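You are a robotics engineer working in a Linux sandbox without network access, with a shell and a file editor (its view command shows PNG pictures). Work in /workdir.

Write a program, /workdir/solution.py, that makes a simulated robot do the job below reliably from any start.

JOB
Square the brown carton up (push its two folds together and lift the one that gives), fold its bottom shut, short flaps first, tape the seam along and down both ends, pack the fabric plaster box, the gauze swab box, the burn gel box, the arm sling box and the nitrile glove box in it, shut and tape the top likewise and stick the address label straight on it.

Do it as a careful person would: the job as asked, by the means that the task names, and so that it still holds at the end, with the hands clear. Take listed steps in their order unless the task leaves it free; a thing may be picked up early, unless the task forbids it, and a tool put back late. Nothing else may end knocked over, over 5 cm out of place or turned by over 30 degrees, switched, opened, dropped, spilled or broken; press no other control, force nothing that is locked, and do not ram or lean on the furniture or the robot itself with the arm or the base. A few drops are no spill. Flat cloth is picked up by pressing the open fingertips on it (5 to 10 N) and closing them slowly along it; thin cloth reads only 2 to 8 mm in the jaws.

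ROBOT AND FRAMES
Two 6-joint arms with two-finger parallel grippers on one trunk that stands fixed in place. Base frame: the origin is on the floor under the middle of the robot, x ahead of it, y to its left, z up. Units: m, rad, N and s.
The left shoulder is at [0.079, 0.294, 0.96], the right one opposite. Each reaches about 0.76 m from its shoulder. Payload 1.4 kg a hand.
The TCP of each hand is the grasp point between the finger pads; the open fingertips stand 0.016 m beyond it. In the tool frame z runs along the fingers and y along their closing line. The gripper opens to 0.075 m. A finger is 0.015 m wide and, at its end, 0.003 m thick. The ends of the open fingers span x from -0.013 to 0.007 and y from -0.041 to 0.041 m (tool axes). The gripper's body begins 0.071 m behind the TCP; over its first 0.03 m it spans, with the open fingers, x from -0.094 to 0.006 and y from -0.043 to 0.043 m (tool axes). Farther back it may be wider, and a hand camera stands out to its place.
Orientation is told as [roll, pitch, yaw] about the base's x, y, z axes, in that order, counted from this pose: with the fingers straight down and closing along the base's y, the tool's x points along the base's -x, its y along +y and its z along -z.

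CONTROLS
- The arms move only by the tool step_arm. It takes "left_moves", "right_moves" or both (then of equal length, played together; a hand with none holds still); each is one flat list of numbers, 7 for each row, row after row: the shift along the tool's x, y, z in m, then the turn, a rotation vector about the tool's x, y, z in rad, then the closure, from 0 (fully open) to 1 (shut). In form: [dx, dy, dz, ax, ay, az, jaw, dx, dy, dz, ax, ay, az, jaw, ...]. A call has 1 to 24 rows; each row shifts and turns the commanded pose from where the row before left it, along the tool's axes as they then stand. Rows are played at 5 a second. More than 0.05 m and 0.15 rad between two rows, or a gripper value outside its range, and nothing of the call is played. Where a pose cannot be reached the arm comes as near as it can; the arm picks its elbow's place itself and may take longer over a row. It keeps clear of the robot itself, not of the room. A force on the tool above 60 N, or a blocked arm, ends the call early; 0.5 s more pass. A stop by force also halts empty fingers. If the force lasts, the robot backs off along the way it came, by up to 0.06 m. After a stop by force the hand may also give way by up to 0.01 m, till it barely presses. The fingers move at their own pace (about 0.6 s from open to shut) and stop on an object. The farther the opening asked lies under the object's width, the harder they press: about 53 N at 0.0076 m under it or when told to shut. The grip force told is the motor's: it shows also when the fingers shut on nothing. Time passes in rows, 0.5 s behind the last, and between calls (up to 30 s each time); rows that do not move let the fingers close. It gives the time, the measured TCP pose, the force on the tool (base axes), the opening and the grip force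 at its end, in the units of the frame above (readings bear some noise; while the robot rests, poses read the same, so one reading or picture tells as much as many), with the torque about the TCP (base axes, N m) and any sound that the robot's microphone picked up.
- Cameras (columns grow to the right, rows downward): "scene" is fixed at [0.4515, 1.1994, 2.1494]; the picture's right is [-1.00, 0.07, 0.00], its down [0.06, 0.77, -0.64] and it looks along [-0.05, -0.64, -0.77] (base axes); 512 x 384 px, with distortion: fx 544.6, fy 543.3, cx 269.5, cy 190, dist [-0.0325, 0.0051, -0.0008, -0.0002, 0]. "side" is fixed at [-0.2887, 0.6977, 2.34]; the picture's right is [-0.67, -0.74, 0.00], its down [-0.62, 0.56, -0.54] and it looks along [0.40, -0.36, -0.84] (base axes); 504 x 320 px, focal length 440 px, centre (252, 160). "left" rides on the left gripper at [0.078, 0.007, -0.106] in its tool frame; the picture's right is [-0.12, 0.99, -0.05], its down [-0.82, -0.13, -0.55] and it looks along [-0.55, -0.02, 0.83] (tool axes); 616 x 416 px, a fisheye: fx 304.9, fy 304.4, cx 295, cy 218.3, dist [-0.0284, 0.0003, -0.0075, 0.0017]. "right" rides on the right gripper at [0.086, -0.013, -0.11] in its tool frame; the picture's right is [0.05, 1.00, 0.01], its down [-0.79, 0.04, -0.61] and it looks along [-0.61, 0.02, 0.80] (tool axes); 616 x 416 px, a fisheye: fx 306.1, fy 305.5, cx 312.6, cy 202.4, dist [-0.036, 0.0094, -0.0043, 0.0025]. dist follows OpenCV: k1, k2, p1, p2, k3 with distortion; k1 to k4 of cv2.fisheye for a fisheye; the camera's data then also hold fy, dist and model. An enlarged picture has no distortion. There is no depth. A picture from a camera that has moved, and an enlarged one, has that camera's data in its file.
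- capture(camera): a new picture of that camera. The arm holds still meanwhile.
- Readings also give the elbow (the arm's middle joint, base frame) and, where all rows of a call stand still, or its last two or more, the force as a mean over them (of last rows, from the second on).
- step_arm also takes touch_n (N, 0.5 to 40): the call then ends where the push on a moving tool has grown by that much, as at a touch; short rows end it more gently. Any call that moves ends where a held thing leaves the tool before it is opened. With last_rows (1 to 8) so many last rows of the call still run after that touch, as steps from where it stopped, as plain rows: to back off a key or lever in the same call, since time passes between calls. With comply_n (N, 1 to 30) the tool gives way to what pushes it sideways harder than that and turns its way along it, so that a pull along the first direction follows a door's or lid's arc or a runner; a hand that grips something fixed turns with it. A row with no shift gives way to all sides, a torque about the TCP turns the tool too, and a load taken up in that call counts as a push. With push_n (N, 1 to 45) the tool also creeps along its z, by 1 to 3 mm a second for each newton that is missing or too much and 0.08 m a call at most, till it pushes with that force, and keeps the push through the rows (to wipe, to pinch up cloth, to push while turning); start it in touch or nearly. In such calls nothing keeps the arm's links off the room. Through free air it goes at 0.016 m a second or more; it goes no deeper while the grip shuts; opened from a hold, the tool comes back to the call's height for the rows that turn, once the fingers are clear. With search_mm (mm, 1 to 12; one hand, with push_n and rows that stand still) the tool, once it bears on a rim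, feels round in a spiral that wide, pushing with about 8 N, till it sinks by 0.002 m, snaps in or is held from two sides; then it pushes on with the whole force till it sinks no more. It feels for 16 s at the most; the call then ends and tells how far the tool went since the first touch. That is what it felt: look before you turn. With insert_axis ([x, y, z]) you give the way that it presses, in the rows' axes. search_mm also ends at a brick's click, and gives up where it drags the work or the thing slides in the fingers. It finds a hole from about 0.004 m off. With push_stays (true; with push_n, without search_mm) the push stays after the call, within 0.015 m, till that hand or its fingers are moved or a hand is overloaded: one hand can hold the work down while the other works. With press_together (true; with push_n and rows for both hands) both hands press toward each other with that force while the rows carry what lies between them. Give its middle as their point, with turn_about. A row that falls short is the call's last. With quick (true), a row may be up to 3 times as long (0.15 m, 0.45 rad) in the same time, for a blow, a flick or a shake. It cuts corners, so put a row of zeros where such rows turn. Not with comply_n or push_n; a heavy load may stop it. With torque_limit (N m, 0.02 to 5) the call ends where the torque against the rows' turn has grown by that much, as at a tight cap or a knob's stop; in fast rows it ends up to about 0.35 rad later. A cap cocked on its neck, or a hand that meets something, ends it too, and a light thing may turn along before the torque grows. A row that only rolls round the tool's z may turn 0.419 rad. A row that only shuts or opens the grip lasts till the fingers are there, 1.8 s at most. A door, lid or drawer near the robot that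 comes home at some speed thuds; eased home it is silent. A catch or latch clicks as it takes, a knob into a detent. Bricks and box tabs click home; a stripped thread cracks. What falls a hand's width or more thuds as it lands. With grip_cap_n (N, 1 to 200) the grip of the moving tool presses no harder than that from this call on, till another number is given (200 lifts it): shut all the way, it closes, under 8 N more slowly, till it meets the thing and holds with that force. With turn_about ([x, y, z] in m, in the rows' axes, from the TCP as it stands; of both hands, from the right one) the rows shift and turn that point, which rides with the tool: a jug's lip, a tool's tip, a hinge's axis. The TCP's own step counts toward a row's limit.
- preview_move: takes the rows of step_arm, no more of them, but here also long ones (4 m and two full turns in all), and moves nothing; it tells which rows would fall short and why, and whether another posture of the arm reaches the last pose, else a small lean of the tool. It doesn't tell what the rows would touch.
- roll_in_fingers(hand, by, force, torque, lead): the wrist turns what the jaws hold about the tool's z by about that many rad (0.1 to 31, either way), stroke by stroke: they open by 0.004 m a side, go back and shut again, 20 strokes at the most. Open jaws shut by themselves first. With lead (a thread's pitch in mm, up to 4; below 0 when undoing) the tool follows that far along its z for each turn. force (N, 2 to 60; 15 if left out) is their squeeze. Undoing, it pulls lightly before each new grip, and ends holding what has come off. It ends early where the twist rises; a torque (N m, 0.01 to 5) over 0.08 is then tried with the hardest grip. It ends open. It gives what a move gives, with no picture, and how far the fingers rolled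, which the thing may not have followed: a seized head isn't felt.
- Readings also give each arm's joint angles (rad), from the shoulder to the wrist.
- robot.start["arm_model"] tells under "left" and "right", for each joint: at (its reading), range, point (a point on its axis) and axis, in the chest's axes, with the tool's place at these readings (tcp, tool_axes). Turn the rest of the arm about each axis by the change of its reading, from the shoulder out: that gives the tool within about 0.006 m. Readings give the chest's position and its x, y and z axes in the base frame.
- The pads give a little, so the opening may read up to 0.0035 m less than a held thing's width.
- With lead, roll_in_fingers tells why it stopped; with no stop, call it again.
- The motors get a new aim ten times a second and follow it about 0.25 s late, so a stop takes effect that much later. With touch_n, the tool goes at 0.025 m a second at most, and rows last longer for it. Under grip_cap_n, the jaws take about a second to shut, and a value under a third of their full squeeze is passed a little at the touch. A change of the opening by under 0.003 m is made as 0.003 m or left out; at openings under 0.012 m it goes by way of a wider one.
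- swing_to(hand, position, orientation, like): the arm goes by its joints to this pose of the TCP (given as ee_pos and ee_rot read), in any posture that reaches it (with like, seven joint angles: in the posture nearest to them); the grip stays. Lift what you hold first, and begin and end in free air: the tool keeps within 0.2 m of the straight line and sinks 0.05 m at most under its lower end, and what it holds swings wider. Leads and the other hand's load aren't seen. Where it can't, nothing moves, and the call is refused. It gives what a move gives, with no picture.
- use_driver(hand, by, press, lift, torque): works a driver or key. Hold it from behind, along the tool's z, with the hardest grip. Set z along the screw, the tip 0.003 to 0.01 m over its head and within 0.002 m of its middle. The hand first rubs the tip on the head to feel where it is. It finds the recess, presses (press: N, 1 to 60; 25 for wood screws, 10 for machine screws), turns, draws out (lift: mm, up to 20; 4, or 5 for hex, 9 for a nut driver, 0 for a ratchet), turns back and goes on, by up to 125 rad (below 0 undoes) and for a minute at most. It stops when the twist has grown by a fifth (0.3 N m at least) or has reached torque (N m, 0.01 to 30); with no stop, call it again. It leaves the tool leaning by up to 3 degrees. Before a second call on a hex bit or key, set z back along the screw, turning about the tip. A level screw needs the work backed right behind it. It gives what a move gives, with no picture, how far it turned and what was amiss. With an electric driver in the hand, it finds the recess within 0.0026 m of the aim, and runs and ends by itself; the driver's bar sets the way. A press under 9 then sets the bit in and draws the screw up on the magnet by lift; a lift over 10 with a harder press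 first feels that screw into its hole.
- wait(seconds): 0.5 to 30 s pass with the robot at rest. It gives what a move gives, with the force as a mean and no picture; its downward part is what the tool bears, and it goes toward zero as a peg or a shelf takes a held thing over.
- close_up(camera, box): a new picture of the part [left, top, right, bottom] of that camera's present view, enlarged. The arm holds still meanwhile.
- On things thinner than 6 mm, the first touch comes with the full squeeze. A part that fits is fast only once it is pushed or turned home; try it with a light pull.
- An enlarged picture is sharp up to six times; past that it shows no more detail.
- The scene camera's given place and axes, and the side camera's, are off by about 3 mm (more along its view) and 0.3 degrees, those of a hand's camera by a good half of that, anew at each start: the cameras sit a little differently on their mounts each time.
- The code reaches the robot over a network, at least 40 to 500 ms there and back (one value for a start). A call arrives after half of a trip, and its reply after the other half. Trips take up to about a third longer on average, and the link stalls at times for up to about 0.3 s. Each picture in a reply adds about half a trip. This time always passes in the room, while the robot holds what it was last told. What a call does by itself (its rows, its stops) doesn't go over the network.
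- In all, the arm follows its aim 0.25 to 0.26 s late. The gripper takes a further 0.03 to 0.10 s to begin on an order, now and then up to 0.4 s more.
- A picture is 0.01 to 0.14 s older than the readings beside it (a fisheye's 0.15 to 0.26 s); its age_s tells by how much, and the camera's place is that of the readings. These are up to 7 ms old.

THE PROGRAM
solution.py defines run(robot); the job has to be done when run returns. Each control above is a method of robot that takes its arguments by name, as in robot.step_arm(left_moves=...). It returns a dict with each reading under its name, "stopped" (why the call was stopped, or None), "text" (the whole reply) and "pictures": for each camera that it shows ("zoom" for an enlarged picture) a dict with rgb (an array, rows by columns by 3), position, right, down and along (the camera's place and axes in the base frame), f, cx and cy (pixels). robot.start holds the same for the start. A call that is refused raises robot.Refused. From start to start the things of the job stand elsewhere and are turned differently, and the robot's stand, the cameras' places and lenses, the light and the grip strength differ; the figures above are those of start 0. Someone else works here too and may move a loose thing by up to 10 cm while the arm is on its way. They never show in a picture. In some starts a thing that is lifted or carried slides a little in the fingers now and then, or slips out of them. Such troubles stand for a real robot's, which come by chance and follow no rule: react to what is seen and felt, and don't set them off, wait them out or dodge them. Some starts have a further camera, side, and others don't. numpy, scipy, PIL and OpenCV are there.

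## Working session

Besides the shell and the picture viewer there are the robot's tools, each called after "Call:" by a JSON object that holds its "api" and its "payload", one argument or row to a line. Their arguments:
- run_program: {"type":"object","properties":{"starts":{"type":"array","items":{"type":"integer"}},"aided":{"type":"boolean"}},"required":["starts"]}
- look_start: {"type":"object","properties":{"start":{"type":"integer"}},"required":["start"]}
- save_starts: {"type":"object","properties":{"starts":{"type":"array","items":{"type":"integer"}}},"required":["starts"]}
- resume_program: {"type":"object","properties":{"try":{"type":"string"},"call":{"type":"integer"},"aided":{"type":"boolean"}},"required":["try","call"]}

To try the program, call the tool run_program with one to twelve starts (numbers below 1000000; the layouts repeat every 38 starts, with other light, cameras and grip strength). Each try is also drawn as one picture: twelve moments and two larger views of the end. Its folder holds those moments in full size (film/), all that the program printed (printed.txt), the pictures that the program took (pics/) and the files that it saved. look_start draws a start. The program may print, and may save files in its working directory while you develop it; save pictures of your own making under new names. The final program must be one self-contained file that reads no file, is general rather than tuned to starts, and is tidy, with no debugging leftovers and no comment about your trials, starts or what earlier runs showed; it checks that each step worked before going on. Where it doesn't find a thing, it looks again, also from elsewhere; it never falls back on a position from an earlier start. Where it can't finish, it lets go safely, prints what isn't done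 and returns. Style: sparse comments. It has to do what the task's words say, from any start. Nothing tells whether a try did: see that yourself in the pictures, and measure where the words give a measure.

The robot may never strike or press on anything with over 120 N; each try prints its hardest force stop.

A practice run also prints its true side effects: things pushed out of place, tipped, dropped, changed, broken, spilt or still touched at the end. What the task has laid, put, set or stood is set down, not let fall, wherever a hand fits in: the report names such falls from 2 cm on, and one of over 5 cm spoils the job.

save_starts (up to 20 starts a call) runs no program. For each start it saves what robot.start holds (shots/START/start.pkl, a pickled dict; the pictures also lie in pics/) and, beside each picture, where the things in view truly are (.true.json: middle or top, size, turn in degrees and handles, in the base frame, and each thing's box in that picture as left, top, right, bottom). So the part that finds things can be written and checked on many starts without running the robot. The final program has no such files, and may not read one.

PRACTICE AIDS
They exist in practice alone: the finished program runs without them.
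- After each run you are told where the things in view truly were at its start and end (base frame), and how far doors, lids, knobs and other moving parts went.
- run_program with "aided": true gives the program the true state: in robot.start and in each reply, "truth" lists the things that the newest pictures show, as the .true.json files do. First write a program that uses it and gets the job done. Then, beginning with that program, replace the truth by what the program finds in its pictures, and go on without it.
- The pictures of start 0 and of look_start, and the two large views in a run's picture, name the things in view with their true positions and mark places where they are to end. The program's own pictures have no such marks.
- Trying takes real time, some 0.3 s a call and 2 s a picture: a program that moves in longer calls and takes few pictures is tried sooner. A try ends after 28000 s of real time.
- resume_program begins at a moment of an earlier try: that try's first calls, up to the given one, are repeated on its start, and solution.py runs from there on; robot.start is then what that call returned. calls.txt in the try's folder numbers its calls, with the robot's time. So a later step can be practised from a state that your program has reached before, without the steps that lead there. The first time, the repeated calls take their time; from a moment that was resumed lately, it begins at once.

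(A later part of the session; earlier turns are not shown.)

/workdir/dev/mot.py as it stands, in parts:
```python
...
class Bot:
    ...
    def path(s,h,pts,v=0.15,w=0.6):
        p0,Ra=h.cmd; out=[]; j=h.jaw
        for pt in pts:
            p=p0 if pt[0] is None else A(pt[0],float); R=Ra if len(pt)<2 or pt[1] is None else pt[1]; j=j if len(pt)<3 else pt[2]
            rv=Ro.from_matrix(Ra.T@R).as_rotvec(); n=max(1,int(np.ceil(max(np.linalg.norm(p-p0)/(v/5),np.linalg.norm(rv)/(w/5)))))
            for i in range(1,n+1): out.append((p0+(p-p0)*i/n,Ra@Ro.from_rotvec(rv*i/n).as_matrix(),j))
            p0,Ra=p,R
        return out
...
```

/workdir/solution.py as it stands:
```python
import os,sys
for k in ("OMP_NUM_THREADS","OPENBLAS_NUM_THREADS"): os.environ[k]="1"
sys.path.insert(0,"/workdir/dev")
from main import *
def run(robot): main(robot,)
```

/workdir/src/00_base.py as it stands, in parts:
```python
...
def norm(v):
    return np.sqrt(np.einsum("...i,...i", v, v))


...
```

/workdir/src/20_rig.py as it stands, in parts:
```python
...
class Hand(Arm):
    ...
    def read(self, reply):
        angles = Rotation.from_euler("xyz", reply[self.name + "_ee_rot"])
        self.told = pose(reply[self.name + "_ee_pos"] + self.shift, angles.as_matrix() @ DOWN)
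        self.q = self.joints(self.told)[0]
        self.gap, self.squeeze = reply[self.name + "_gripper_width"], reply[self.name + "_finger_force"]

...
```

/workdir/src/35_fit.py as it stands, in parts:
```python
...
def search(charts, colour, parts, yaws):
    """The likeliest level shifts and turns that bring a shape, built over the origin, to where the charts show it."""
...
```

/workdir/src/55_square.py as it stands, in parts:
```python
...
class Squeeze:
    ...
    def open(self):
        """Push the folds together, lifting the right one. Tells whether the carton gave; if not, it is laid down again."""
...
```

```bash
cd /workdir && cat src/55_square.py; grep -v " SQ " runs/133_start178/log.txt | sed -n '/== 2 /,$p' | grep -v "GENTLE\|SEE [fgban][aurit]" | cut -c1-170 | head -12
```

```text
# ---------------------------------------------------------------- squaring the carton

CREASE = 0.35
TIP_THICKNESS = 0.0032
FOLD_HEIGHTS = cycle((0.0098, 0.0087, 0.0108, 0.0077))


def corner_first(push, side):
    """Tool axes that lead with the front corner of one fingertip."""
    x, y, z = (ANY_AXES.mT @ push).T * vec(1, side, 1)[:, None]
    return ANY_AXES[(x > 0.15) & (y > 0.15) & (z - 0.14 * y > 0.1)]


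def tip_corner(hand):
    return vec(0.007, -hand.side * TIP_THICKNESS, 0.016)


def opening_stages(carton):
    """The lying carton as it slides to the right and opens, to a little past square."""
    shears = [carton.shear] + [shear for shear in rad([32, 60, 85, 108]) if shear > carton.shear + 0.2]
    slides = 0.075 * (np.cos(carton.shear) - np.maximum(np.cos(shears), 0))
    return [replace(carton, T=carton.T @ pose(slide * X), shear=shear) for slide, shear in zip(slides, shears)]


def fold_way(hand, stages, room):
    """Poses that keep a fingertip's corner in a fold. The left hand leans so that the other finger, on the table, sets its height."""
    k, side = (1 - hand.side) // 2, -hand.side
    stations = []
    for stage in stages:
        fold, opposite = stage.folds_at()[[k, 1 - k]]
        axes = corner_first(unit((opposite - fold) * (1, 1, k)), side)
        if stage is stages[0] and fold[2] < opposite[2] + 0.02:
            rise = side * axes[:, 2, 1]
            axes = axes[(rise > 0.3 + 0.2 * (1 - k)) & (rise < 0.6) & (axes[:, 2, 0] < -0.05)]
        stations.append((touching(fold, axes, tip_corner(hand)), eased(room[:1] + stage.blocks(), 0.004) + room[1:] + TRUNK))
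    return best_way(hand, stations, 0, room=0.008)


class Squeeze:
    """Both hands at the lying carton's two folds."""

    def __init__(self, rig, bench):
        self.rig, self.bench, self.stages = rig, bench, opening_stages(bench.carton)
        self.along, self.axes = bench.carton.T[:3, 0], {}
        self.beside = {rig.left: -0.008 * self.along, rig.right: 0.014 * self.along}
        for hand in rig.hands:
            self.axes[hand] = [T[:3, :3] for T in feasible(*fold_way(hand, self.stages, bench.room(Carton)), "push the carton's folds")]
            rig.grip(hand, 0)
            reach(rig, hand, self.aim(hand, 0, 0, lift=0.03).T, bench.room(), way=Z)
        self.stages = opening_stages(bench.confirm(bench.carton))
        self.is_flat = self.stages[0].folds_at()[1, 2] < bench.table + 0.025

    def aim(self, hand, n, push, down=0.0, lift=0.0):
        fold, opposite = self.stages[n].folds_at()[::hand.side]
        return Aim(touching(fold + self.beside[hand] + lift * Z, self.axes[hand][n], tip_corner(hand)), None,
                   push * unit(opposite - fold) - down * (fold[2] < self.bench.table + 0.025) * Z, tip_corner(hand))

    def move(self, *how, speed=0.06):
        """Returns how much nearer each other the fingertips are than they should be."""
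        self.rig.move({hand: [self.aim(hand, *how)] for hand in self.rig.hands}, speed)
        return (self.rig.right.miss - self.rig.left.miss) @ self.along

    def plant(self):
        """Set both hands on the table. The left one stays there; the right one only takes its fold's height from it."""
        left, right = self.rig.hands
        self.move(0, 0, 0, 0.008)
        for hand in self.rig.hands:
            self.rig.settle(hand, 0.002)
        self.beside[right] -= 0.005 * Z
        self.move(0, 1, 4, speed=0.03)
        self.beside[left] -= left.miss
        if self.is_flat:
            self.beside[right] += (next(FOLD_HEIGHTS) - 2 * TIP_THICKNESS * self.axes[right][0][2, 1]) * Z - right.miss

    def meet(self):
        """Close in with the right hand, through the air, till the carton lies between the fingertips."""
        left, right = self.rig.hands
        lift = 0.0
        for _ in range(26):
            self.rig.move({left: [self.aim(left, 0, 2.5, 6)], right: [self.aim(right, 0, 0, 0, lift)]}, 0.02)
            too_high, behind = lift - right.miss[2], -right.miss @ self.along
            if behind > 0.014 or (self.beside[right] - self.beside[left]) @ self.along + behind < -0.004:
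                break
            lift -= 0.7 * too_high
            self.beside[right] -= (0.003 if abs(too_high) < 0.0012 else 0.001) * self.along
        self.beside[right] += ((self.beside[left] - self.beside[right]) @ self.along - 0.005) * self.along

    def open(self):
        """Push the folds together, lifting the right one. Tells whether the carton gave; if not, it is laid down again."""
        for n, stage in enumerate(self.stages):
            lever = LENGTH * WIDTH * np.sin(stage.shear) / norm(np.subtract(*stage.folds_at()))
            for push in (11, 14, 17, 20) if stage.shear < rad(40) else vec(1, 2, 3) * CREASE / lever:
                ahead = self.move(n, push, 0, 0.003) + 0.0004 * push
                if ahead > (0.075 if n or not self.is_flat else 0.026):
                    raise Failed("a finger slipped off a fold")
                if ahead > (-0.006 if n == 1 and self.is_flat else -0.025):
                    break
            else:
                self.move(0, 5, 0, 0.003)
                self.move(0, 0, 0, 0.003)
                return False
            for hand in self.rig.hands:
                self.beside[hand] = self.beside[hand] * (1, 1, 0) - max(self.rig.left.miss @ self.along - 0.005, 0) * self.along
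        return True

    def overbend(self, seconds):
        """Hold the carton bent far past square for a while, since it springs back."""
        rig, along, (left, right) = self.rig, self.along, self.rig.hands
        last = replace(self.stages[-1], T=shifted(self.stages[-1].T, self.beside[left] @ along * along))
        corner, hinge = tip_corner(right), at(last.T, (LENGTH / 2, WIDTH / 2, 0))
        arm = at(right.goal.T, corner) - hinge

        def bent(shear, down):
            place = hinge + turn(last.T[:3, 2], last.shear - rad(shear)) @ arm
            return Aim(touching(place, self.axes[right][-1], corner), None, -down * (Z + 0.2 * along), corner)

        self.bench.note(replace(last, shear=rad(88)))
        rig.go(right, bent(115, 5), speed=0.04)
        rig.go(left, left.goal.T)
        withdraw(rig, left, self.bench.room(Carton) + replace(last, shear=rad(135)).blocks(), way=0.3 * Z - along)
        rig.go(right, bent(125, 4), bent(136, 5), speed=0.04)
        rig.call("wait", seconds=seconds)
        rig.go(right, bent(120, 1.5), bent(105, 1), bent(90, 0), speed=0.04)


def push_folds(rig, bench, seconds):
    squeeze = Squeeze(rig, bench)
    squeeze.plant()
    squeeze.meet()
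    if squeeze.open():
        squeeze.overbend(seconds)
    for hand in rig.hands:
        withdraw(rig, hand, bench.room(), way=Z - hand.side * squeeze.along)
    stand_clear(rig, bench)
    found = bench.find(bench.carton, *squeeze.stages[-3::-1], spread=doubt(0.012, 0.12))
    if rad(50) < found.shear < rad(89):
        upright = replace(found, shear=rad(92))
        same_top = shifted(upright.T, (found.folds_at() - upright.folds_at())[1] * (1, 1, 0))
        bench.find(found, replace(upright, T=same_top), spread=doubt(0.012, 0.12))


def shift_flat(rig, bench, goal):
    """Push the flat carton along and across, to a place."""
    for axis, half in ((0, (LENGTH + WIDTH) / 2), (2, LONG_PIVOT + FLAP)):
        carton = bench.carton
        step = carton.T[:3, axis] * ((goal - carton.T[:3, 3]) @ carton.T[:3, axis])
        if norm(step) > 0.015:
            spot = carton.folds_at().mean(axis=0) - (half + 0.012) * unit(step)
            overhangs = bench.margin(spot) < 0.01
            shove(rig, bench, carton, vec(*spot[:2], bench.table + 0.004 * overhangs), step + 0.008 * unit(step), 2 * (not overhangs), 0.5)


def square(rig, bench):
    """The flat carton gives only where a fingertip meets its fold within a millimetre or two."""
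    for _ in range(6):
        if bench.carton.shear < rad(82):
            push_folds(rig, bench, 12 if bench.carton.shear < rad(68) else 20)
    if bench.carton.shear < rad(82):
        raise Failed("the carton does not stay square")
== 2 square the carton call 288 t=498 real 753 cpu 153
337 SEE carton confirm:179<__init__:52 sile 40/50 d 2,2,0/0 sh=1  ERR -2,2,-1/0 sh2 
372 MISS carton push_folds:137<square:159 sisc 27/83 d -22,94,0/-4 sh=2  ERR -4,4,-1/0 sh76 
378 SEE carton seek:169<find:175 sisc 48/89 d 0,1,0/0 sh=76  ERR -3,1,-1/0 sh76 
380 SEE carton push_folds:141<square:159 sisc 47/91 d 0,0,0/0 sh=76  ERR -3,1,-1/0 sh76 
380 TROUBLE there is no room to push the carton's folds __init__:49<push_folds:129<square:159<square_up:122<persist:29
388 SEE carton review:202 sisc 46/91 d 0,0,0/0 sh=76  ERR -3,1,0/0 sh76 
392 TROUBLE there is no room to push the carton's folds __init__:49<push_folds:129<square:159<square_up:122<persist:29
399 SEE carton review:202 sisc 45/91 d 0,0,0/0 sh=76 ft=-4 ERR -3,1,0/0 sh76 
403 TROUBLE there is no room to push the carton's folds __init__:49<push_folds:129<square:159<square_up:122<persist:29
411 SEE carton review:202 sisc 46/91 d 0,0,0/0 sh=76 ft=-4 ERR -3,1,0/0 sh76 
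415 TROUBLE there is no room to push the carton's folds __init__:49<push_folds:129<square:159<square_up:122<persist:29
```

```bash
cd /workdir && grep -v " SQ " runs/133_start171/log.txt | sed -n '/== 8 /,$p' | grep -v "GENTLE\|SEE [fgban][aurit]" | cut -c1-170 | head -8; grep "^layout\|FAILED" runs/133_start171/log.txt | cut -c1-400; dev/who 133_start179 906 912 170 | cut -c1-150;  dev/who 133_start179 992 997 170 | cut -c1-150; grep "^layout" runs/133_start179/log.txt
```

```text
== 8 make room call 438 t=743 real 1119 cpu 123
== 9 turn the carton over call 438 t=743 real 1119 cpu 123
438 TROUBLE there is no room to turn the carton over choose_ground:76<tip_over:150<stand:225<persist:29
448 SEE carton review:202 scsi 48/63 d 0,0,0/0 sh=89 bb=90 fb=90 lb=90 rb=90 ERR -5,0,1/0 sh89 
452 TROUBLE there is no room to turn the carton over choose_ground:76<tip_over:150<stand:225<persist:29
460 SEE carton review:202 scsi 48/64 d 0,0,0/0 sh=89 bb=90 fb=90 lb=90 rb=90 ERR -5,0,2/0 sh89 
464 TROUBLE there is no room to turn the carton over choose_ground:76<tip_over:150<stand:225<persist:29
472 SEE carton review:202 scsi 48/63 d 0,0,0/0 sh=89 bb=90 fb=90 lb=90 rb=90 ERR -5,0,2/0 sh89 
layout 35,-13,25 36,-17,45 38,-5,30 38,-17,25 30,-50,45
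FAILED there is no room to turn the carton over choose_ground:76<tip_over:150<stand:225<persist:29 clasp_way:96 x60 [38,-5,30 38,-6,15 38,0,35]
906 hover:94 r[604 -245 1042] g21.8 F[0.5 0.2 -0.2] e[-2 -1 -1]
907 hover:94 r[602 -244 1042] g21.8 F[0.5 0.3 -0.5] e[1 -1 -2]
908 hover:94 r[604 -244 1045] g21.8 F[0.4 0.2 -0.4] e[-1 0 -4]
909 go:89 rip r[605 -246 1034] g21.8 F[0.6 0.2 1.6] e[-3 3 3] l[444 -117 858] g49.7 F[1.6 2.4 14. ] e[-2 2 -3]
910 go:89 r[612 -253 1014] g21.8 F[2.1 0.3 0.1] e[-11 18 23] l[444 -118 858] g49.7 F[1.8 2.1 13.7] e[-2 3 -3]
911 go:89 r[612 -250 1014] g21.8 F[2.2 0.2 -2.4] e[-18 13 10] l[444 -117 858] g49.7 F[1.9 2.1 13.7] e[-2 2 -3]
912 go:89 r[609 -254 995] g21.8 F[2. -0.6 0.8] e[-17 25 26] l[444 -117 858] g49.7 F[1.9 2.1 13.7] e[-2 2 -3]
992 hover:94 r[598 -253 1042] g21.8 F[0.4 0.4 -0.3] e[0 -1 0]
993 go:89 r[598 -254 1035] g21.8 F[0.2 0.4 1.3] e[1 2 3] l[431 -131 858] g48.6 F[-0.4 0.5 13.9] e[-1 1 -3]
994 go:89 rip r[598 -254 1036] g21.8 F[-0.1 0.3 4.8] e[-1 2 1] l[431 -131 858] g48.6 F[-0.3 0.6 13.9] e[-1 2 -3]
995 go:89 r[603 -264 1013] g21.8 F[1.5 -1.1 1.2] e[-17 27 24] l[431 -131 858] g48.6 F[-0.3 0.7 13.8] e[-1 2 -3]
996 go:89 r[599 -254 1031] g21.8 F[1.4 -0.5 -0.6] e[-23 13 -6] l[431 -131 858] g48.6 F[-0.3 0.4 13.8] e[-1 1 -3]
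997 go:89 r[596 -261 1004] g21.8 F[2. -1.2 1.5] e[-25 32 18] l[431 -131 858] g48.6 F[-0.3 0.4 13.8] e[-1 1 -3]
layout 38,-5,50 40,-11,50 43,-9,35 48,-14,50 32,-30,-60
```

```bash
cd /workdir && cat > dev/t3.py <<'E'
import glob,re,os,numpy as np
for d in sorted(glob.glob('/workdir/runs/1[23][0-9]_*')):
    if not os.path.exists(d+'/log.txt'): continue
    L=open(d+'/log.txt').read().splitlines(); W={int(l.split()[0]):l for l in open(d+'/who.txt') if l[0].isdigit()}
    for i,l in enumerate(L):
        m=re.match(r'(\d+) roll 0 True \d+ calls off \[(.*)\]',l)
        if not m or not re.match(r'\d+ roll 1',L[i+1]): continue
        off=np.array(m[2].split(),float); n1,c1=int(L[i+1].split()[0]),int(L[i+1].split()[4])
        P=[];R=[];E=[]
        for n in range(n1-c1+1,n1+1):
            w=W[n]; g=re.search(r'r\[([^\]]*)\].*?e\[([^\]]*)\]',w); P.append(np.array(g[1].split(),float)); E.append(np.array(g[2].split(),float)); R.append('rip' in w)
        al=P[-1][:2]-P[0][:2]; al/=np.linalg.norm(al)
        k0=1 if '133_' in d else 0
        pos=[12+9*max(k-k0,0)-E[k][:2]@al for k in range(len(P))]
        o2=[x for x in L[i:i+5] if re.match(r'\d+ roll 2',x)]
        o2=np.array(re.search(r'\[(.*)\]',o2[0])[1].split(),float)[:2]@al if o2 else np.nan
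        print(d[-3:],'off0 %3.0f off2 %3.0f'%(off[:2]@al,o2),*['%d%s'%(p,'*'*r) for p,r in zip(pos,R)][:8])
E
dev/py t3.py
```

```text
119 off0  -6 off2   1 11* 10 27 45 52 53 60 68*
123 off0  -8 off2   0 -4 8 31 41 51* 52 55 78
129 off0  -1 off2   0 16* 16 27* 33 43 57*
129 off0  -4 off2   2 10* 12 21 34* 46 60*
130 off0  -5 off2   0 11* 14 24* 35 46* 56 66 75*
130 off0  -5 off2   1 15* 18 24 33* 43 55*
131 off0  -6 off2  -1 14* 16 23 33* 41 55*
131 off0  -6 off2  -1 13* 14 22 30 43* 56*
133 off0  -6 off2   0 9* 11 27 41 47 54 61* 67
133 off0  -4 off2   4 9* 12 23 37* 45 56*
134 off0  -5 off2   0 15* 15 24* 33 42 57*
134 off0  -3 off2   4 13* 16 22 32* 45 57*
145 off0  -3 off2  -1 13* 12 23* 36 45* 56 65 75*
145 off0  -8 off2  -4 12* 12 23 35* 44 59*
146 off0  -5 off2   1 14* 16 25* 35 44* 57 67 75*
146 off0  -4 off2   4 14* 13 22 32* 45 57*
147 off0  -5 off2   0 10* 10 31 36* 44 52 60*
147 off0  -9 off2  -3 12* 14 22 31* 43 57*
149 off0  -4 off2  -2 11* 10 25 45 52 60 64* 72
149 off0  -9 off2  -4 14* 14 26 34* 48 58*
150 off0  -4 off2 nan 15* 15 23* 32 42 56*
150 off0  -8 off2  -6 11* 10 21 46 52 57 62* 68
150 off0  -4 off2   3 13* 14 21 29 46* 63 65 73
151 off0  -6 off2   0 16* 16 23 33* 42 58*
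151 off0  -8 off2  -3 -7* 7 21 45 54 60 64 71*
181 off0  -6 off2  -1 13* 13 24* 34 43* 57 66 74*
160 off0  -8 off2   0 11* 10 11 26 45 48 53 62*
160 off0  -6 off2  -2 13* 13 14 23 33* 43 57*
161 off0  -9 off2  -3 14* 14 13 18 37 49 54* 61
161 off0  -6 off2   4 9 8* 13 27 36* 46 58*
171 off0  -8 off2  -1 15* 14 16 25 34* 42 56*
175 off0  -5 off2  -1 12* 12 10 27 42 49 59 60*
175 off0  -6 off2   1 16* 16 16 24 33* 42 55*
176 off0  -2 off2   0 12 12* 14 25* 35 42 57*
176 off0  -4 off2   0 14 12* 14 21 33* 45 57*
177 off0  -5 off2   0 14 13* 15 23 32* 43 56*
177 off0  -3 off2   4 15 15* 16 23 32* 41 55*
179 off0  -7 off2  -4 16* 15 15 22* 31 44* 59 67
179 off0  -8 off2   1 12* 13 14 17 35 50 60 67
180 off0  -3 off2   1 14 13* 16 25* 34 43* 57 66
180 off0  -4 off2   4 12* 9 14 25 36* 46 57*
```

```bash
cd /workdir && wc -l src/* && cat dev/build.sh && cat dev/sol && cat src/90_run.py
```

```text
   244 src/00_base.py
   110 src/10_space.py
   312 src/20_rig.py
   133 src/30_calib.py
   153 src/35_fit.py
   192 src/40_plan.py
    55 src/42_survey.py
   245 src/45_things.py
   214 src/47_bench.py
   223 src/50_handling.py
   161 src/55_square.py
   230 src/60_carton.py
   183 src/65_flaps.py
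   214 src/70_tape.py
    71 src/75_pack.py
    96 src/80_label.py
   147 src/85_layout.py
    51 src/90_run.py
  3034 total
#!/bin/sh
cd /workdir; cat src/[0-9]*.py | grep -v 'if DEBUG' > solution.py; python3 -m py_compile solution.py; wc solution.py
#!/bin/sh
# usage: sol ['resume=("082",5),upto=9']
printf 'import os,sys\nfor k in ("OMP_NUM_THREADS","OPENBLAS_NUM_THREADS"): os.environ[k]="1"\nsys.path.insert(0,"/workdir/dev")\nfrom main import *\ndef run(robot): main(robot,%s)\n' "$1" > /workdir/solution.py
cd /tmp && python3 /workdir/solution.py && echo import ok


# ---------------------------------------------------------------- the job

def steps_of(rig, bench, layout):
    """The job's steps, each with its words."""
    def shutting(end, word):
        return [("fold the %s's short flaps" % word, lambda: (stand(rig, bench, layout.folding[end], end), fold_short_flaps(rig, bench))),
                ("fold the %s's long flaps" % word, lambda: fold_long_flaps(rig, bench, layout.taping[end])),
                ("tape the " + word, lambda: tape_seam(rig, bench, layout.taping[end], layout.folding[end]))]

    return [("make room", layout.make_room), ("lay the tape gun ready", layout.ready_gun),
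            ("square the carton", layout.square_up), ("make room", layout.make_room),
            ("stand the carton up", lambda: stand(rig, bench, layout.folding[BOTTOM], BOTTOM)), *shutting(BOTTOM, "bottom"),
            ("make room", layout.make_room), ("turn the carton over", lambda: stand(rig, bench, layout.folding[TOP], TOP)),
            *[("pack the boxes", lambda: pack_one(rig, bench))] * len(BOXES), *shutting(TOP, "top"),
            *[("stick the label on", partial(step, rig, bench)) for step in (take_label, stick_label, press_label)],
            ("put the tape gun back", layout.return_gun), ("take the hands away", lambda: stand_clear(rig, bench))]


def persist(rig, bench, step):
    """Do a step; after a mishap let go, look at the table again and try anew."""
    mishaps = balks = 0
    while True:
        TRUNK[:] = eased(TRUNK, -0.006 * balks)
        try:
            if mishaps:
                bench.review()
            return step()
        except Failed as trouble:
            mishaps += 0.5 if isinstance(trouble, Moved) else 1
            balks += isinstance(trouble, Balked)
            print("trouble:", trouble)
            let_go(rig, bench)
            if mishaps >= 5:
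                raise


def run(robot):
    rig, undone = Rig(robot), ["the whole job"]
    try:
        bench = Bench(rig, *survey(rig))
        persist(rig, bench, lambda: bring_within_reach(rig, bench))
        steps = steps_of(rig, bench, Layout(rig, bench))
        undone = [words for words, _ in steps]
        for _, step in steps:
            persist(rig, bench, step)
            undone.pop(0)
        print("The job is done.")
    except (Failed, robot.Refused) as trouble:
        print("Stopped, because %s. Not done: %s." % (trouble, ", ".join(dict.fromkeys(undone))))
```

```bash
cd /workdir && cat src/60_carton.py
```

```text
# ---------------------------------------------------------------- turning the carton

CLASP = 6.0
LEVEL_AXES = np.array([turn(Z, bearing) @ turn(Y, np.pi / 2 + dip) @ turn(Z, roll) for bearing, dip, roll
                       in product(np.arange(-2.4, 2.41, 0.12), (0, 0.09, 0.18), np.arange(24) * np.pi / 12)])


class Mouth:
    """The upper end of a standing carton as the robot faces it: its walls' names, its middle and its axes."""

    def __init__(self, carton):
        self.end = TOP if carton.T[2, 2] > 0 else BOTTOM
        self.right, self.left = sorted(("left", "right"), key=lambda name: carton.wall(name)[0][:3, 1] @ (-0.5, 1, 0))
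        self.along = unit(carton.T[:3, 0] * (1, 1, 0)) * (1 if self.left == "right" else -1)
        self.out = np.cross(self.along, Z)
        self.near, self.far = sorted(("front", "back"), key=lambda name: carton.wall(name)[0][:3, 1] @ self.out)
        self.middle = np.mean([carton.flap(name, self.end)[0][:3, 3] for name in (self.near, self.far)], axis=0) + CARD / 2 * Z
        self.carton = carton

    def place(self, along=0.0, out=0.0, up=0.0):
        return self.middle + along * self.along + out * self.out + up * Z

    def ground(self):
        """A level frame on the table under the carton, with x away from the robot."""
        return pose((*self.middle[:2], lowest(self.carton)), aim(Z, self.out))

    def moved_to(self, ground):
        return replace(self.carton, T=ground @ inv(self.ground()) @ self.carton.T)

    def fold(self, name):
        return self.carton.folds.get((name, self.end), 0.0)

    def folded(self, short, *long):
        """The carton with its short flaps, which wedge it square, and, if given, its near and its far flap at these angles."""
        carton = self.carton.squared(np.interp(short, (0, 0.4, 0.8, 1.3), (1, 0.4, 0.17, 0.055)))
        return carton.folded(self.end, left=short, right=short, **dict(zip((self.near, self.far), long)))

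    def flaps(self, *names):
        return [(name, self.end) for name in names or WALLS]

    def doubt(self, place, folds):
        return doubt(place, self.carton.play, *(folds, 0.02)[::-self.end])


def standing(carton, ground, end):
    """The carton stood on a level frame with that end up; what is now its upper wall faces the robot."""
    return resting(carton, ground @ pose(axes=aim(end * Z, end * Y * (-1 if carton.T[2, 1] < -0.5 else 1))), ground[2, 3])


def carton_balls(carton):
    """Balls along the carton's outermost edges."""
    return np.vstack([placed(T, string((-length / 2, 0, z), (length / 2, 0, z), 0.004, 6))
                      for T, length in (carton.flap(*flap) for flap in FLAPS) for z in (0, FLAP)])


def choose_ground(bench, balls, room, liking, check, what):
    """Find a level frame that has room for the balls and passes a check. Returns what the check gives for it."""
    grounds = bench.places(rad(np.arange(-20, 71, 5)), 0.016)
    rim = np.c_[turn(Z, np.arange(12) * np.pi / 6) @ X * (HALF_WIDTH, HALF, 0), np.zeros(12)]
    margin = bench.margin(placed(grounds, rim)).min(axis=1).clip(None, 0.06)
    usable = (margin > 0.012) & (np.abs(grounds[:, 1, 3]) < 0.35) & (grounds[:, 0, 3] < 0.58)
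    grounds = grounds[usable]
    clear = clearance(placed(grounds, balls), room[1:] + TRUNK, 0.06)
    cost = 6 * (1 - margin[usable] / 0.06) ** 2 + 8 * (1 - clear / 0.06) ** 2 + 100 * (clear < 0.009)
    grounds, cost = grounds[cost < 100], cost[cost < 100]
    cost += liking(grounds)
    for _ in range(min(np.sum(cost < 100), 60)):
        k = cost.argmin()
        try:
            return check(grounds[k])
        except NoRoom:
            cost += 3 * np.exp(-(effort(grounds, grounds[k]) / 0.04) ** 2)
            cost[k] = np.inf
    raise NoRoom("there is no room to " + what)


def effort(grounds, start):
    """How far a carton's ends have to go between level frames."""
    return norm((grounds - start)[..., :3, 3]) + 0.15 * norm((grounds - start)[..., :3, 0])


def clasp_way(hand, stages, spot, room):
    """Aims that press shut fingertips on an end wall from stage to stage. They hold only while the hand is about level."""
    name, stations, pushes = max(("left", "right"), key=lambda wall: stages[0].wall(wall)[0][1, 1] * hand.side), [], []
    for stage in stages:
        wall = stage.panels()[name]
        pushes.append(-wall.T[:3, 1])
        axes = LEVEL_AXES[LEVEL_AXES[:, :, 2] @ pushes[-1] > 0.4]
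        corners = np.where(axes.mT @ pushes[-1] > 0, (0.007, 0.003, 0.016), (-0.008, -0.003, 0.016))
        T = touching(at(wall.T, (stage.T[:3, :3] @ spot) @ wall.T[:3, :3] * (1, 0, 1) + CARD / 2 * Y), axes, corners)
        T = T[(hand.joints(T)[1] > 0.05) & (hand.joints(shifted(T, -0.015 * pushes[-1]))[1] > 0.03)]
        T = T[clearance(placed(T, tool_balls(0)), [wall]) > -0.0005]
        stations.append((T, room + TRUNK + stage.blocks(*WALLS)))
    way = feasible(*best_way(hand, stations, 0), "clasp the carton")
    return [Aim(T, 0, CLASP * push) for T, push in zip(way, pushes)]


def clasp_ways(rig, stages, spot, room):
    swept = clearance(np.array([carton_balls(stage) for stage in stages[1:]]), room[1:] + TRUNK)
    feasible(None, 100 * (swept.min() < 0.008), "move the carton")
    return {hand: clasp_way(hand, stages, spot, room) for hand in rig.hands}, stages[-1]


def clasp(rig, bench, ways, end):
    """Move the carton between both hands; it can swing about the line between them."""
    start = bench.carton
    for hand, way in ways.items():
        reach(rig, hand, shifted(way[0].T, -0.015 * unit(way[0].push)), bench.room(), 0, way=Z - way[0].push)
    bench.confirm(start)
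    rig.move({hand: [way[0].T, way[0]] for hand, way in ways.items()}, 0.04)
    rig.move({hand: way[1:] for hand, way in ways.items()}, 0.045, 0.3, rest=2)
    rig.move({hand: [way[-1].T, shifted(way[-1].T, -0.015 * unit(way[-1].push))] for hand, way in ways.items()}, 0.04)
    bench.note(end)
    for hand, way in ways.items():
        withdraw(rig, hand, bench.room(), way=Z - way[-1].push)
    stand_clear(rig, bench)
    bench.find(end, start, spread=doubt(0.01, start.play))


def near_side(carton):
    return -0.055 * Mouth(carton).out @ carton.T[:3, :3]


def swivel(rig, bench):
    """Push the standing carton's left end away till the right hand can get at its right end. Returns its mouth."""
    for _ in range(3):
        mouth = Mouth(bench.carton)
        if not passes(clasp_way, rig.right, [mouth.carton.varied(vec(0, 0, 0, 0.1))], near_side(mouth.carton), []):
            shove(rig, bench, mouth.carton, mouth.place(0.085, -HALF_WIDTH - 0.014, -0.04), 0.075 * turn(Z, -0.15) @ mouth.out, 0, 0.9,
                  turned(mouth.carton.T, mouth.place(-0.1), Z, -0.33))
    return Mouth(bench.carton)


def tip_over(rig, bench, goal):
    """Lift the standing carton by its near side, so that it rolls on to its far wall, where it can be stood on the goal."""
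    mouth, room = swivel(rig, bench), bench.room(Carton)
    carton, start, spot = mouth.carton, mouth.ground(), near_side(mouth.carton)
    rolled = [inv(start) @ resting(carton, turned(carton.T, at(carton.T, spot), mouth.along, angle), bench.table).T
              for angle in rad([0, 15, 32, 46, 70, 80, 90])]
    rolled = [shifted(T, vec(0.009 * k, 0, lift)) for k, (T, lift) in enumerate(zip(rolled, (0, 0, 0.005, 0.025, 0.04, 0.015, 0)))]

    def check(ground):
        stages = [replace(carton, T=between(start, ground, share) @ T) for share, T in zip((0, 0.05, 0.15, 0.4, 0.75, 1, 1), rolled)]
        rolling_way(rig, stages[-1], standing(stages[-1], goal, -mouth.end), room)
        return clasp_ways(rig, stages, spot, room)

    balls = carton_balls(replace(carton, T=rolled[-1]))
    clasp(rig, bench, *choose_ground(bench, balls, room, lambda grounds: 30 * effort(grounds, goal), check, "turn the carton over"))


def rolling_way(rig, lying, upright, room):
    """A hand and poses that stand a lying carton up: pinch the upper flap, lift, and roll half a turn about the slanting fingers."""
    end, name = Mouth(upright).end, max(WALLS, key=lambda wall: lying.wall(wall)[0][2, 1])
    best = (None, np.inf)
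    for hand, slant, flip in product(rig.hands[::-1], np.arange(-0.6, 0.61, 0.15), (0, np.pi)):
        hold = pose((0, 0, FLAP - 0.028), turn(Y, slant) @ DOWN @ turn(Z, flip))
        hold[2, 3] += 0.09 * max(hold[2, 0] - 0.25, 0)  # the flap's corner has to stay out of the fingers' roots
        held = placed(inv(lying.flap(name, end, -0.2)[0] @ hold), carton_balls(lying.folded(end, **{name: -0.2})))
        bends = np.arange(0.25, 1.0, 0.1)
        first, last = (carton.flap(name, end, -bends)[0] @ hold for carton in (lying, upright))
        open_ones = pose(at(lying.flap(name, end)[0], hold[:3, 3]), first[:, :3, :3])
        taking = unease(hand, first, room + TRUNK, 0.014) + unease(hand, open_ones, room + TRUNK, 0.06) + 4 * bends ** 2
        leaving = (unease(hand, last, room + TRUNK, 0.05) + 4 * bends ** 2)[:5]
        before, ends = open_ones[taking.argmin()], (first[taking.argmin()], last[leaving.argmin()])
        total = 3 * slant ** 2 + taking.min() + leaving.min()
        if total > min(best[1], 100):
            continue
        axes = hand.tool(np.linspace(*hand.joints(np.array(ends))[0], 13))[:, :3, :3]
        places = np.linspace(ends[0][:3, 3], ends[1][:3, 3], 13)
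        for back, clear in product((0, 0.04, 0.08), (0.04, 0.08, 0.11)):
            way = pose(places - back * unit(ends[0][:3, 2] * (1, 1, 0)), axes)
            way[:, 2, 3] += np.maximum(lowest(lying) + clear - placed(way, held)[..., 2].min(axis=1), 0)
            free = clearance(placed(way, held), room + TRUNK, 0.04).min()
            cost = total + unease(hand, way, room + TRUNK, 0).max() + 10 * (back + clear) + 10 * (1 - free / 0.04) ** 2
            best = min(best, ((hand, [before, ends[0], *way, ends[1]]), cost + 100 * (free < 0.01)), key=lambda plan: plan[1])
    return feasible(*best, "stand the carton up")


def stand_up(rig, bench, ground, end):
    lying = bench.carton
    upright = standing(lying, ground, end)
    hand, (before, *way) = rolling_way(rig, lying, upright, bench.room(Carton))
    hover(rig, hand, before, bench.room(), 0.06)
    bench.confirm(lying)
    reach(rig, hand, before, bench.room(), 0.06)
    rig.go(hand, Aim(between(before, way[0], 0.5), 0.03), Aim(way[0], 0.014), speed=0.03)
    pinch_card(rig, hand, 30)
    rig.go(hand, *way[1:-1], shifted(way[-1], 0.014 * Z), speed=0.1, spin=0.5)
    bench.note(upright)
    set_down(rig, hand, 0.016)
    rig.grip(hand, 0.05)
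    withdraw(rig, hand, bench.room())
    stand_clear(rig, bench)
    bench.find(upright, lying, spread=Mouth(upright).doubt(0.014, 0.1))


def pinch_card(rig, hand, force=200):
    if not 0.3 * CARD < rig.grip(hand, 0, force) < 2.5 * CARD:
        raise Failed("a flap was not gripped")


def slide(rig, bench, liking, avoided=(), check_mouth=None):
    """Slide the standing carton to a place that is liked, between both hands."""
    mouth, room = swivel(rig, bench), bench.room(Carton)
    start, spot = mouth.ground(), 0.028 * Z

    def check(ground):
        if check_mouth:
            check_mouth(Mouth(mouth.moved_to(ground)))
        return clasp_ways(rig, [mouth.moved_to(T) for T in between(start, ground, np.linspace(0, 1, 5))], spot, room)

    balls = carton_balls(mouth.moved_to(pose()))
    clasp(rig, bench, *choose_ground(bench, balls, [*room, *avoided], liking, check, "move the carton"))


def stand(rig, bench, ground, end):
    """Get the carton to stand near a level frame, with that end up."""
    for _ in range(6):
        axis = bench.carton.T[:3, 2] * end
        if abs(axis[2]) < 0.7:
            stand_up(rig, bench, ground, end if axis[0] < 0 else -end)
        elif axis[2] < 0:
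            tip_over(rig, bench, ground)
        elif passes(check_flaps, rig, Mouth(bench.carton), bench.room(Carton)):
            return
        else:
            slide(rig, bench, lambda grounds: 200 * effort(grounds, ground), (), partial(check_flaps, rig, room=bench.room(Carton)))
    raise Failed("the carton does not stand as it should")
```

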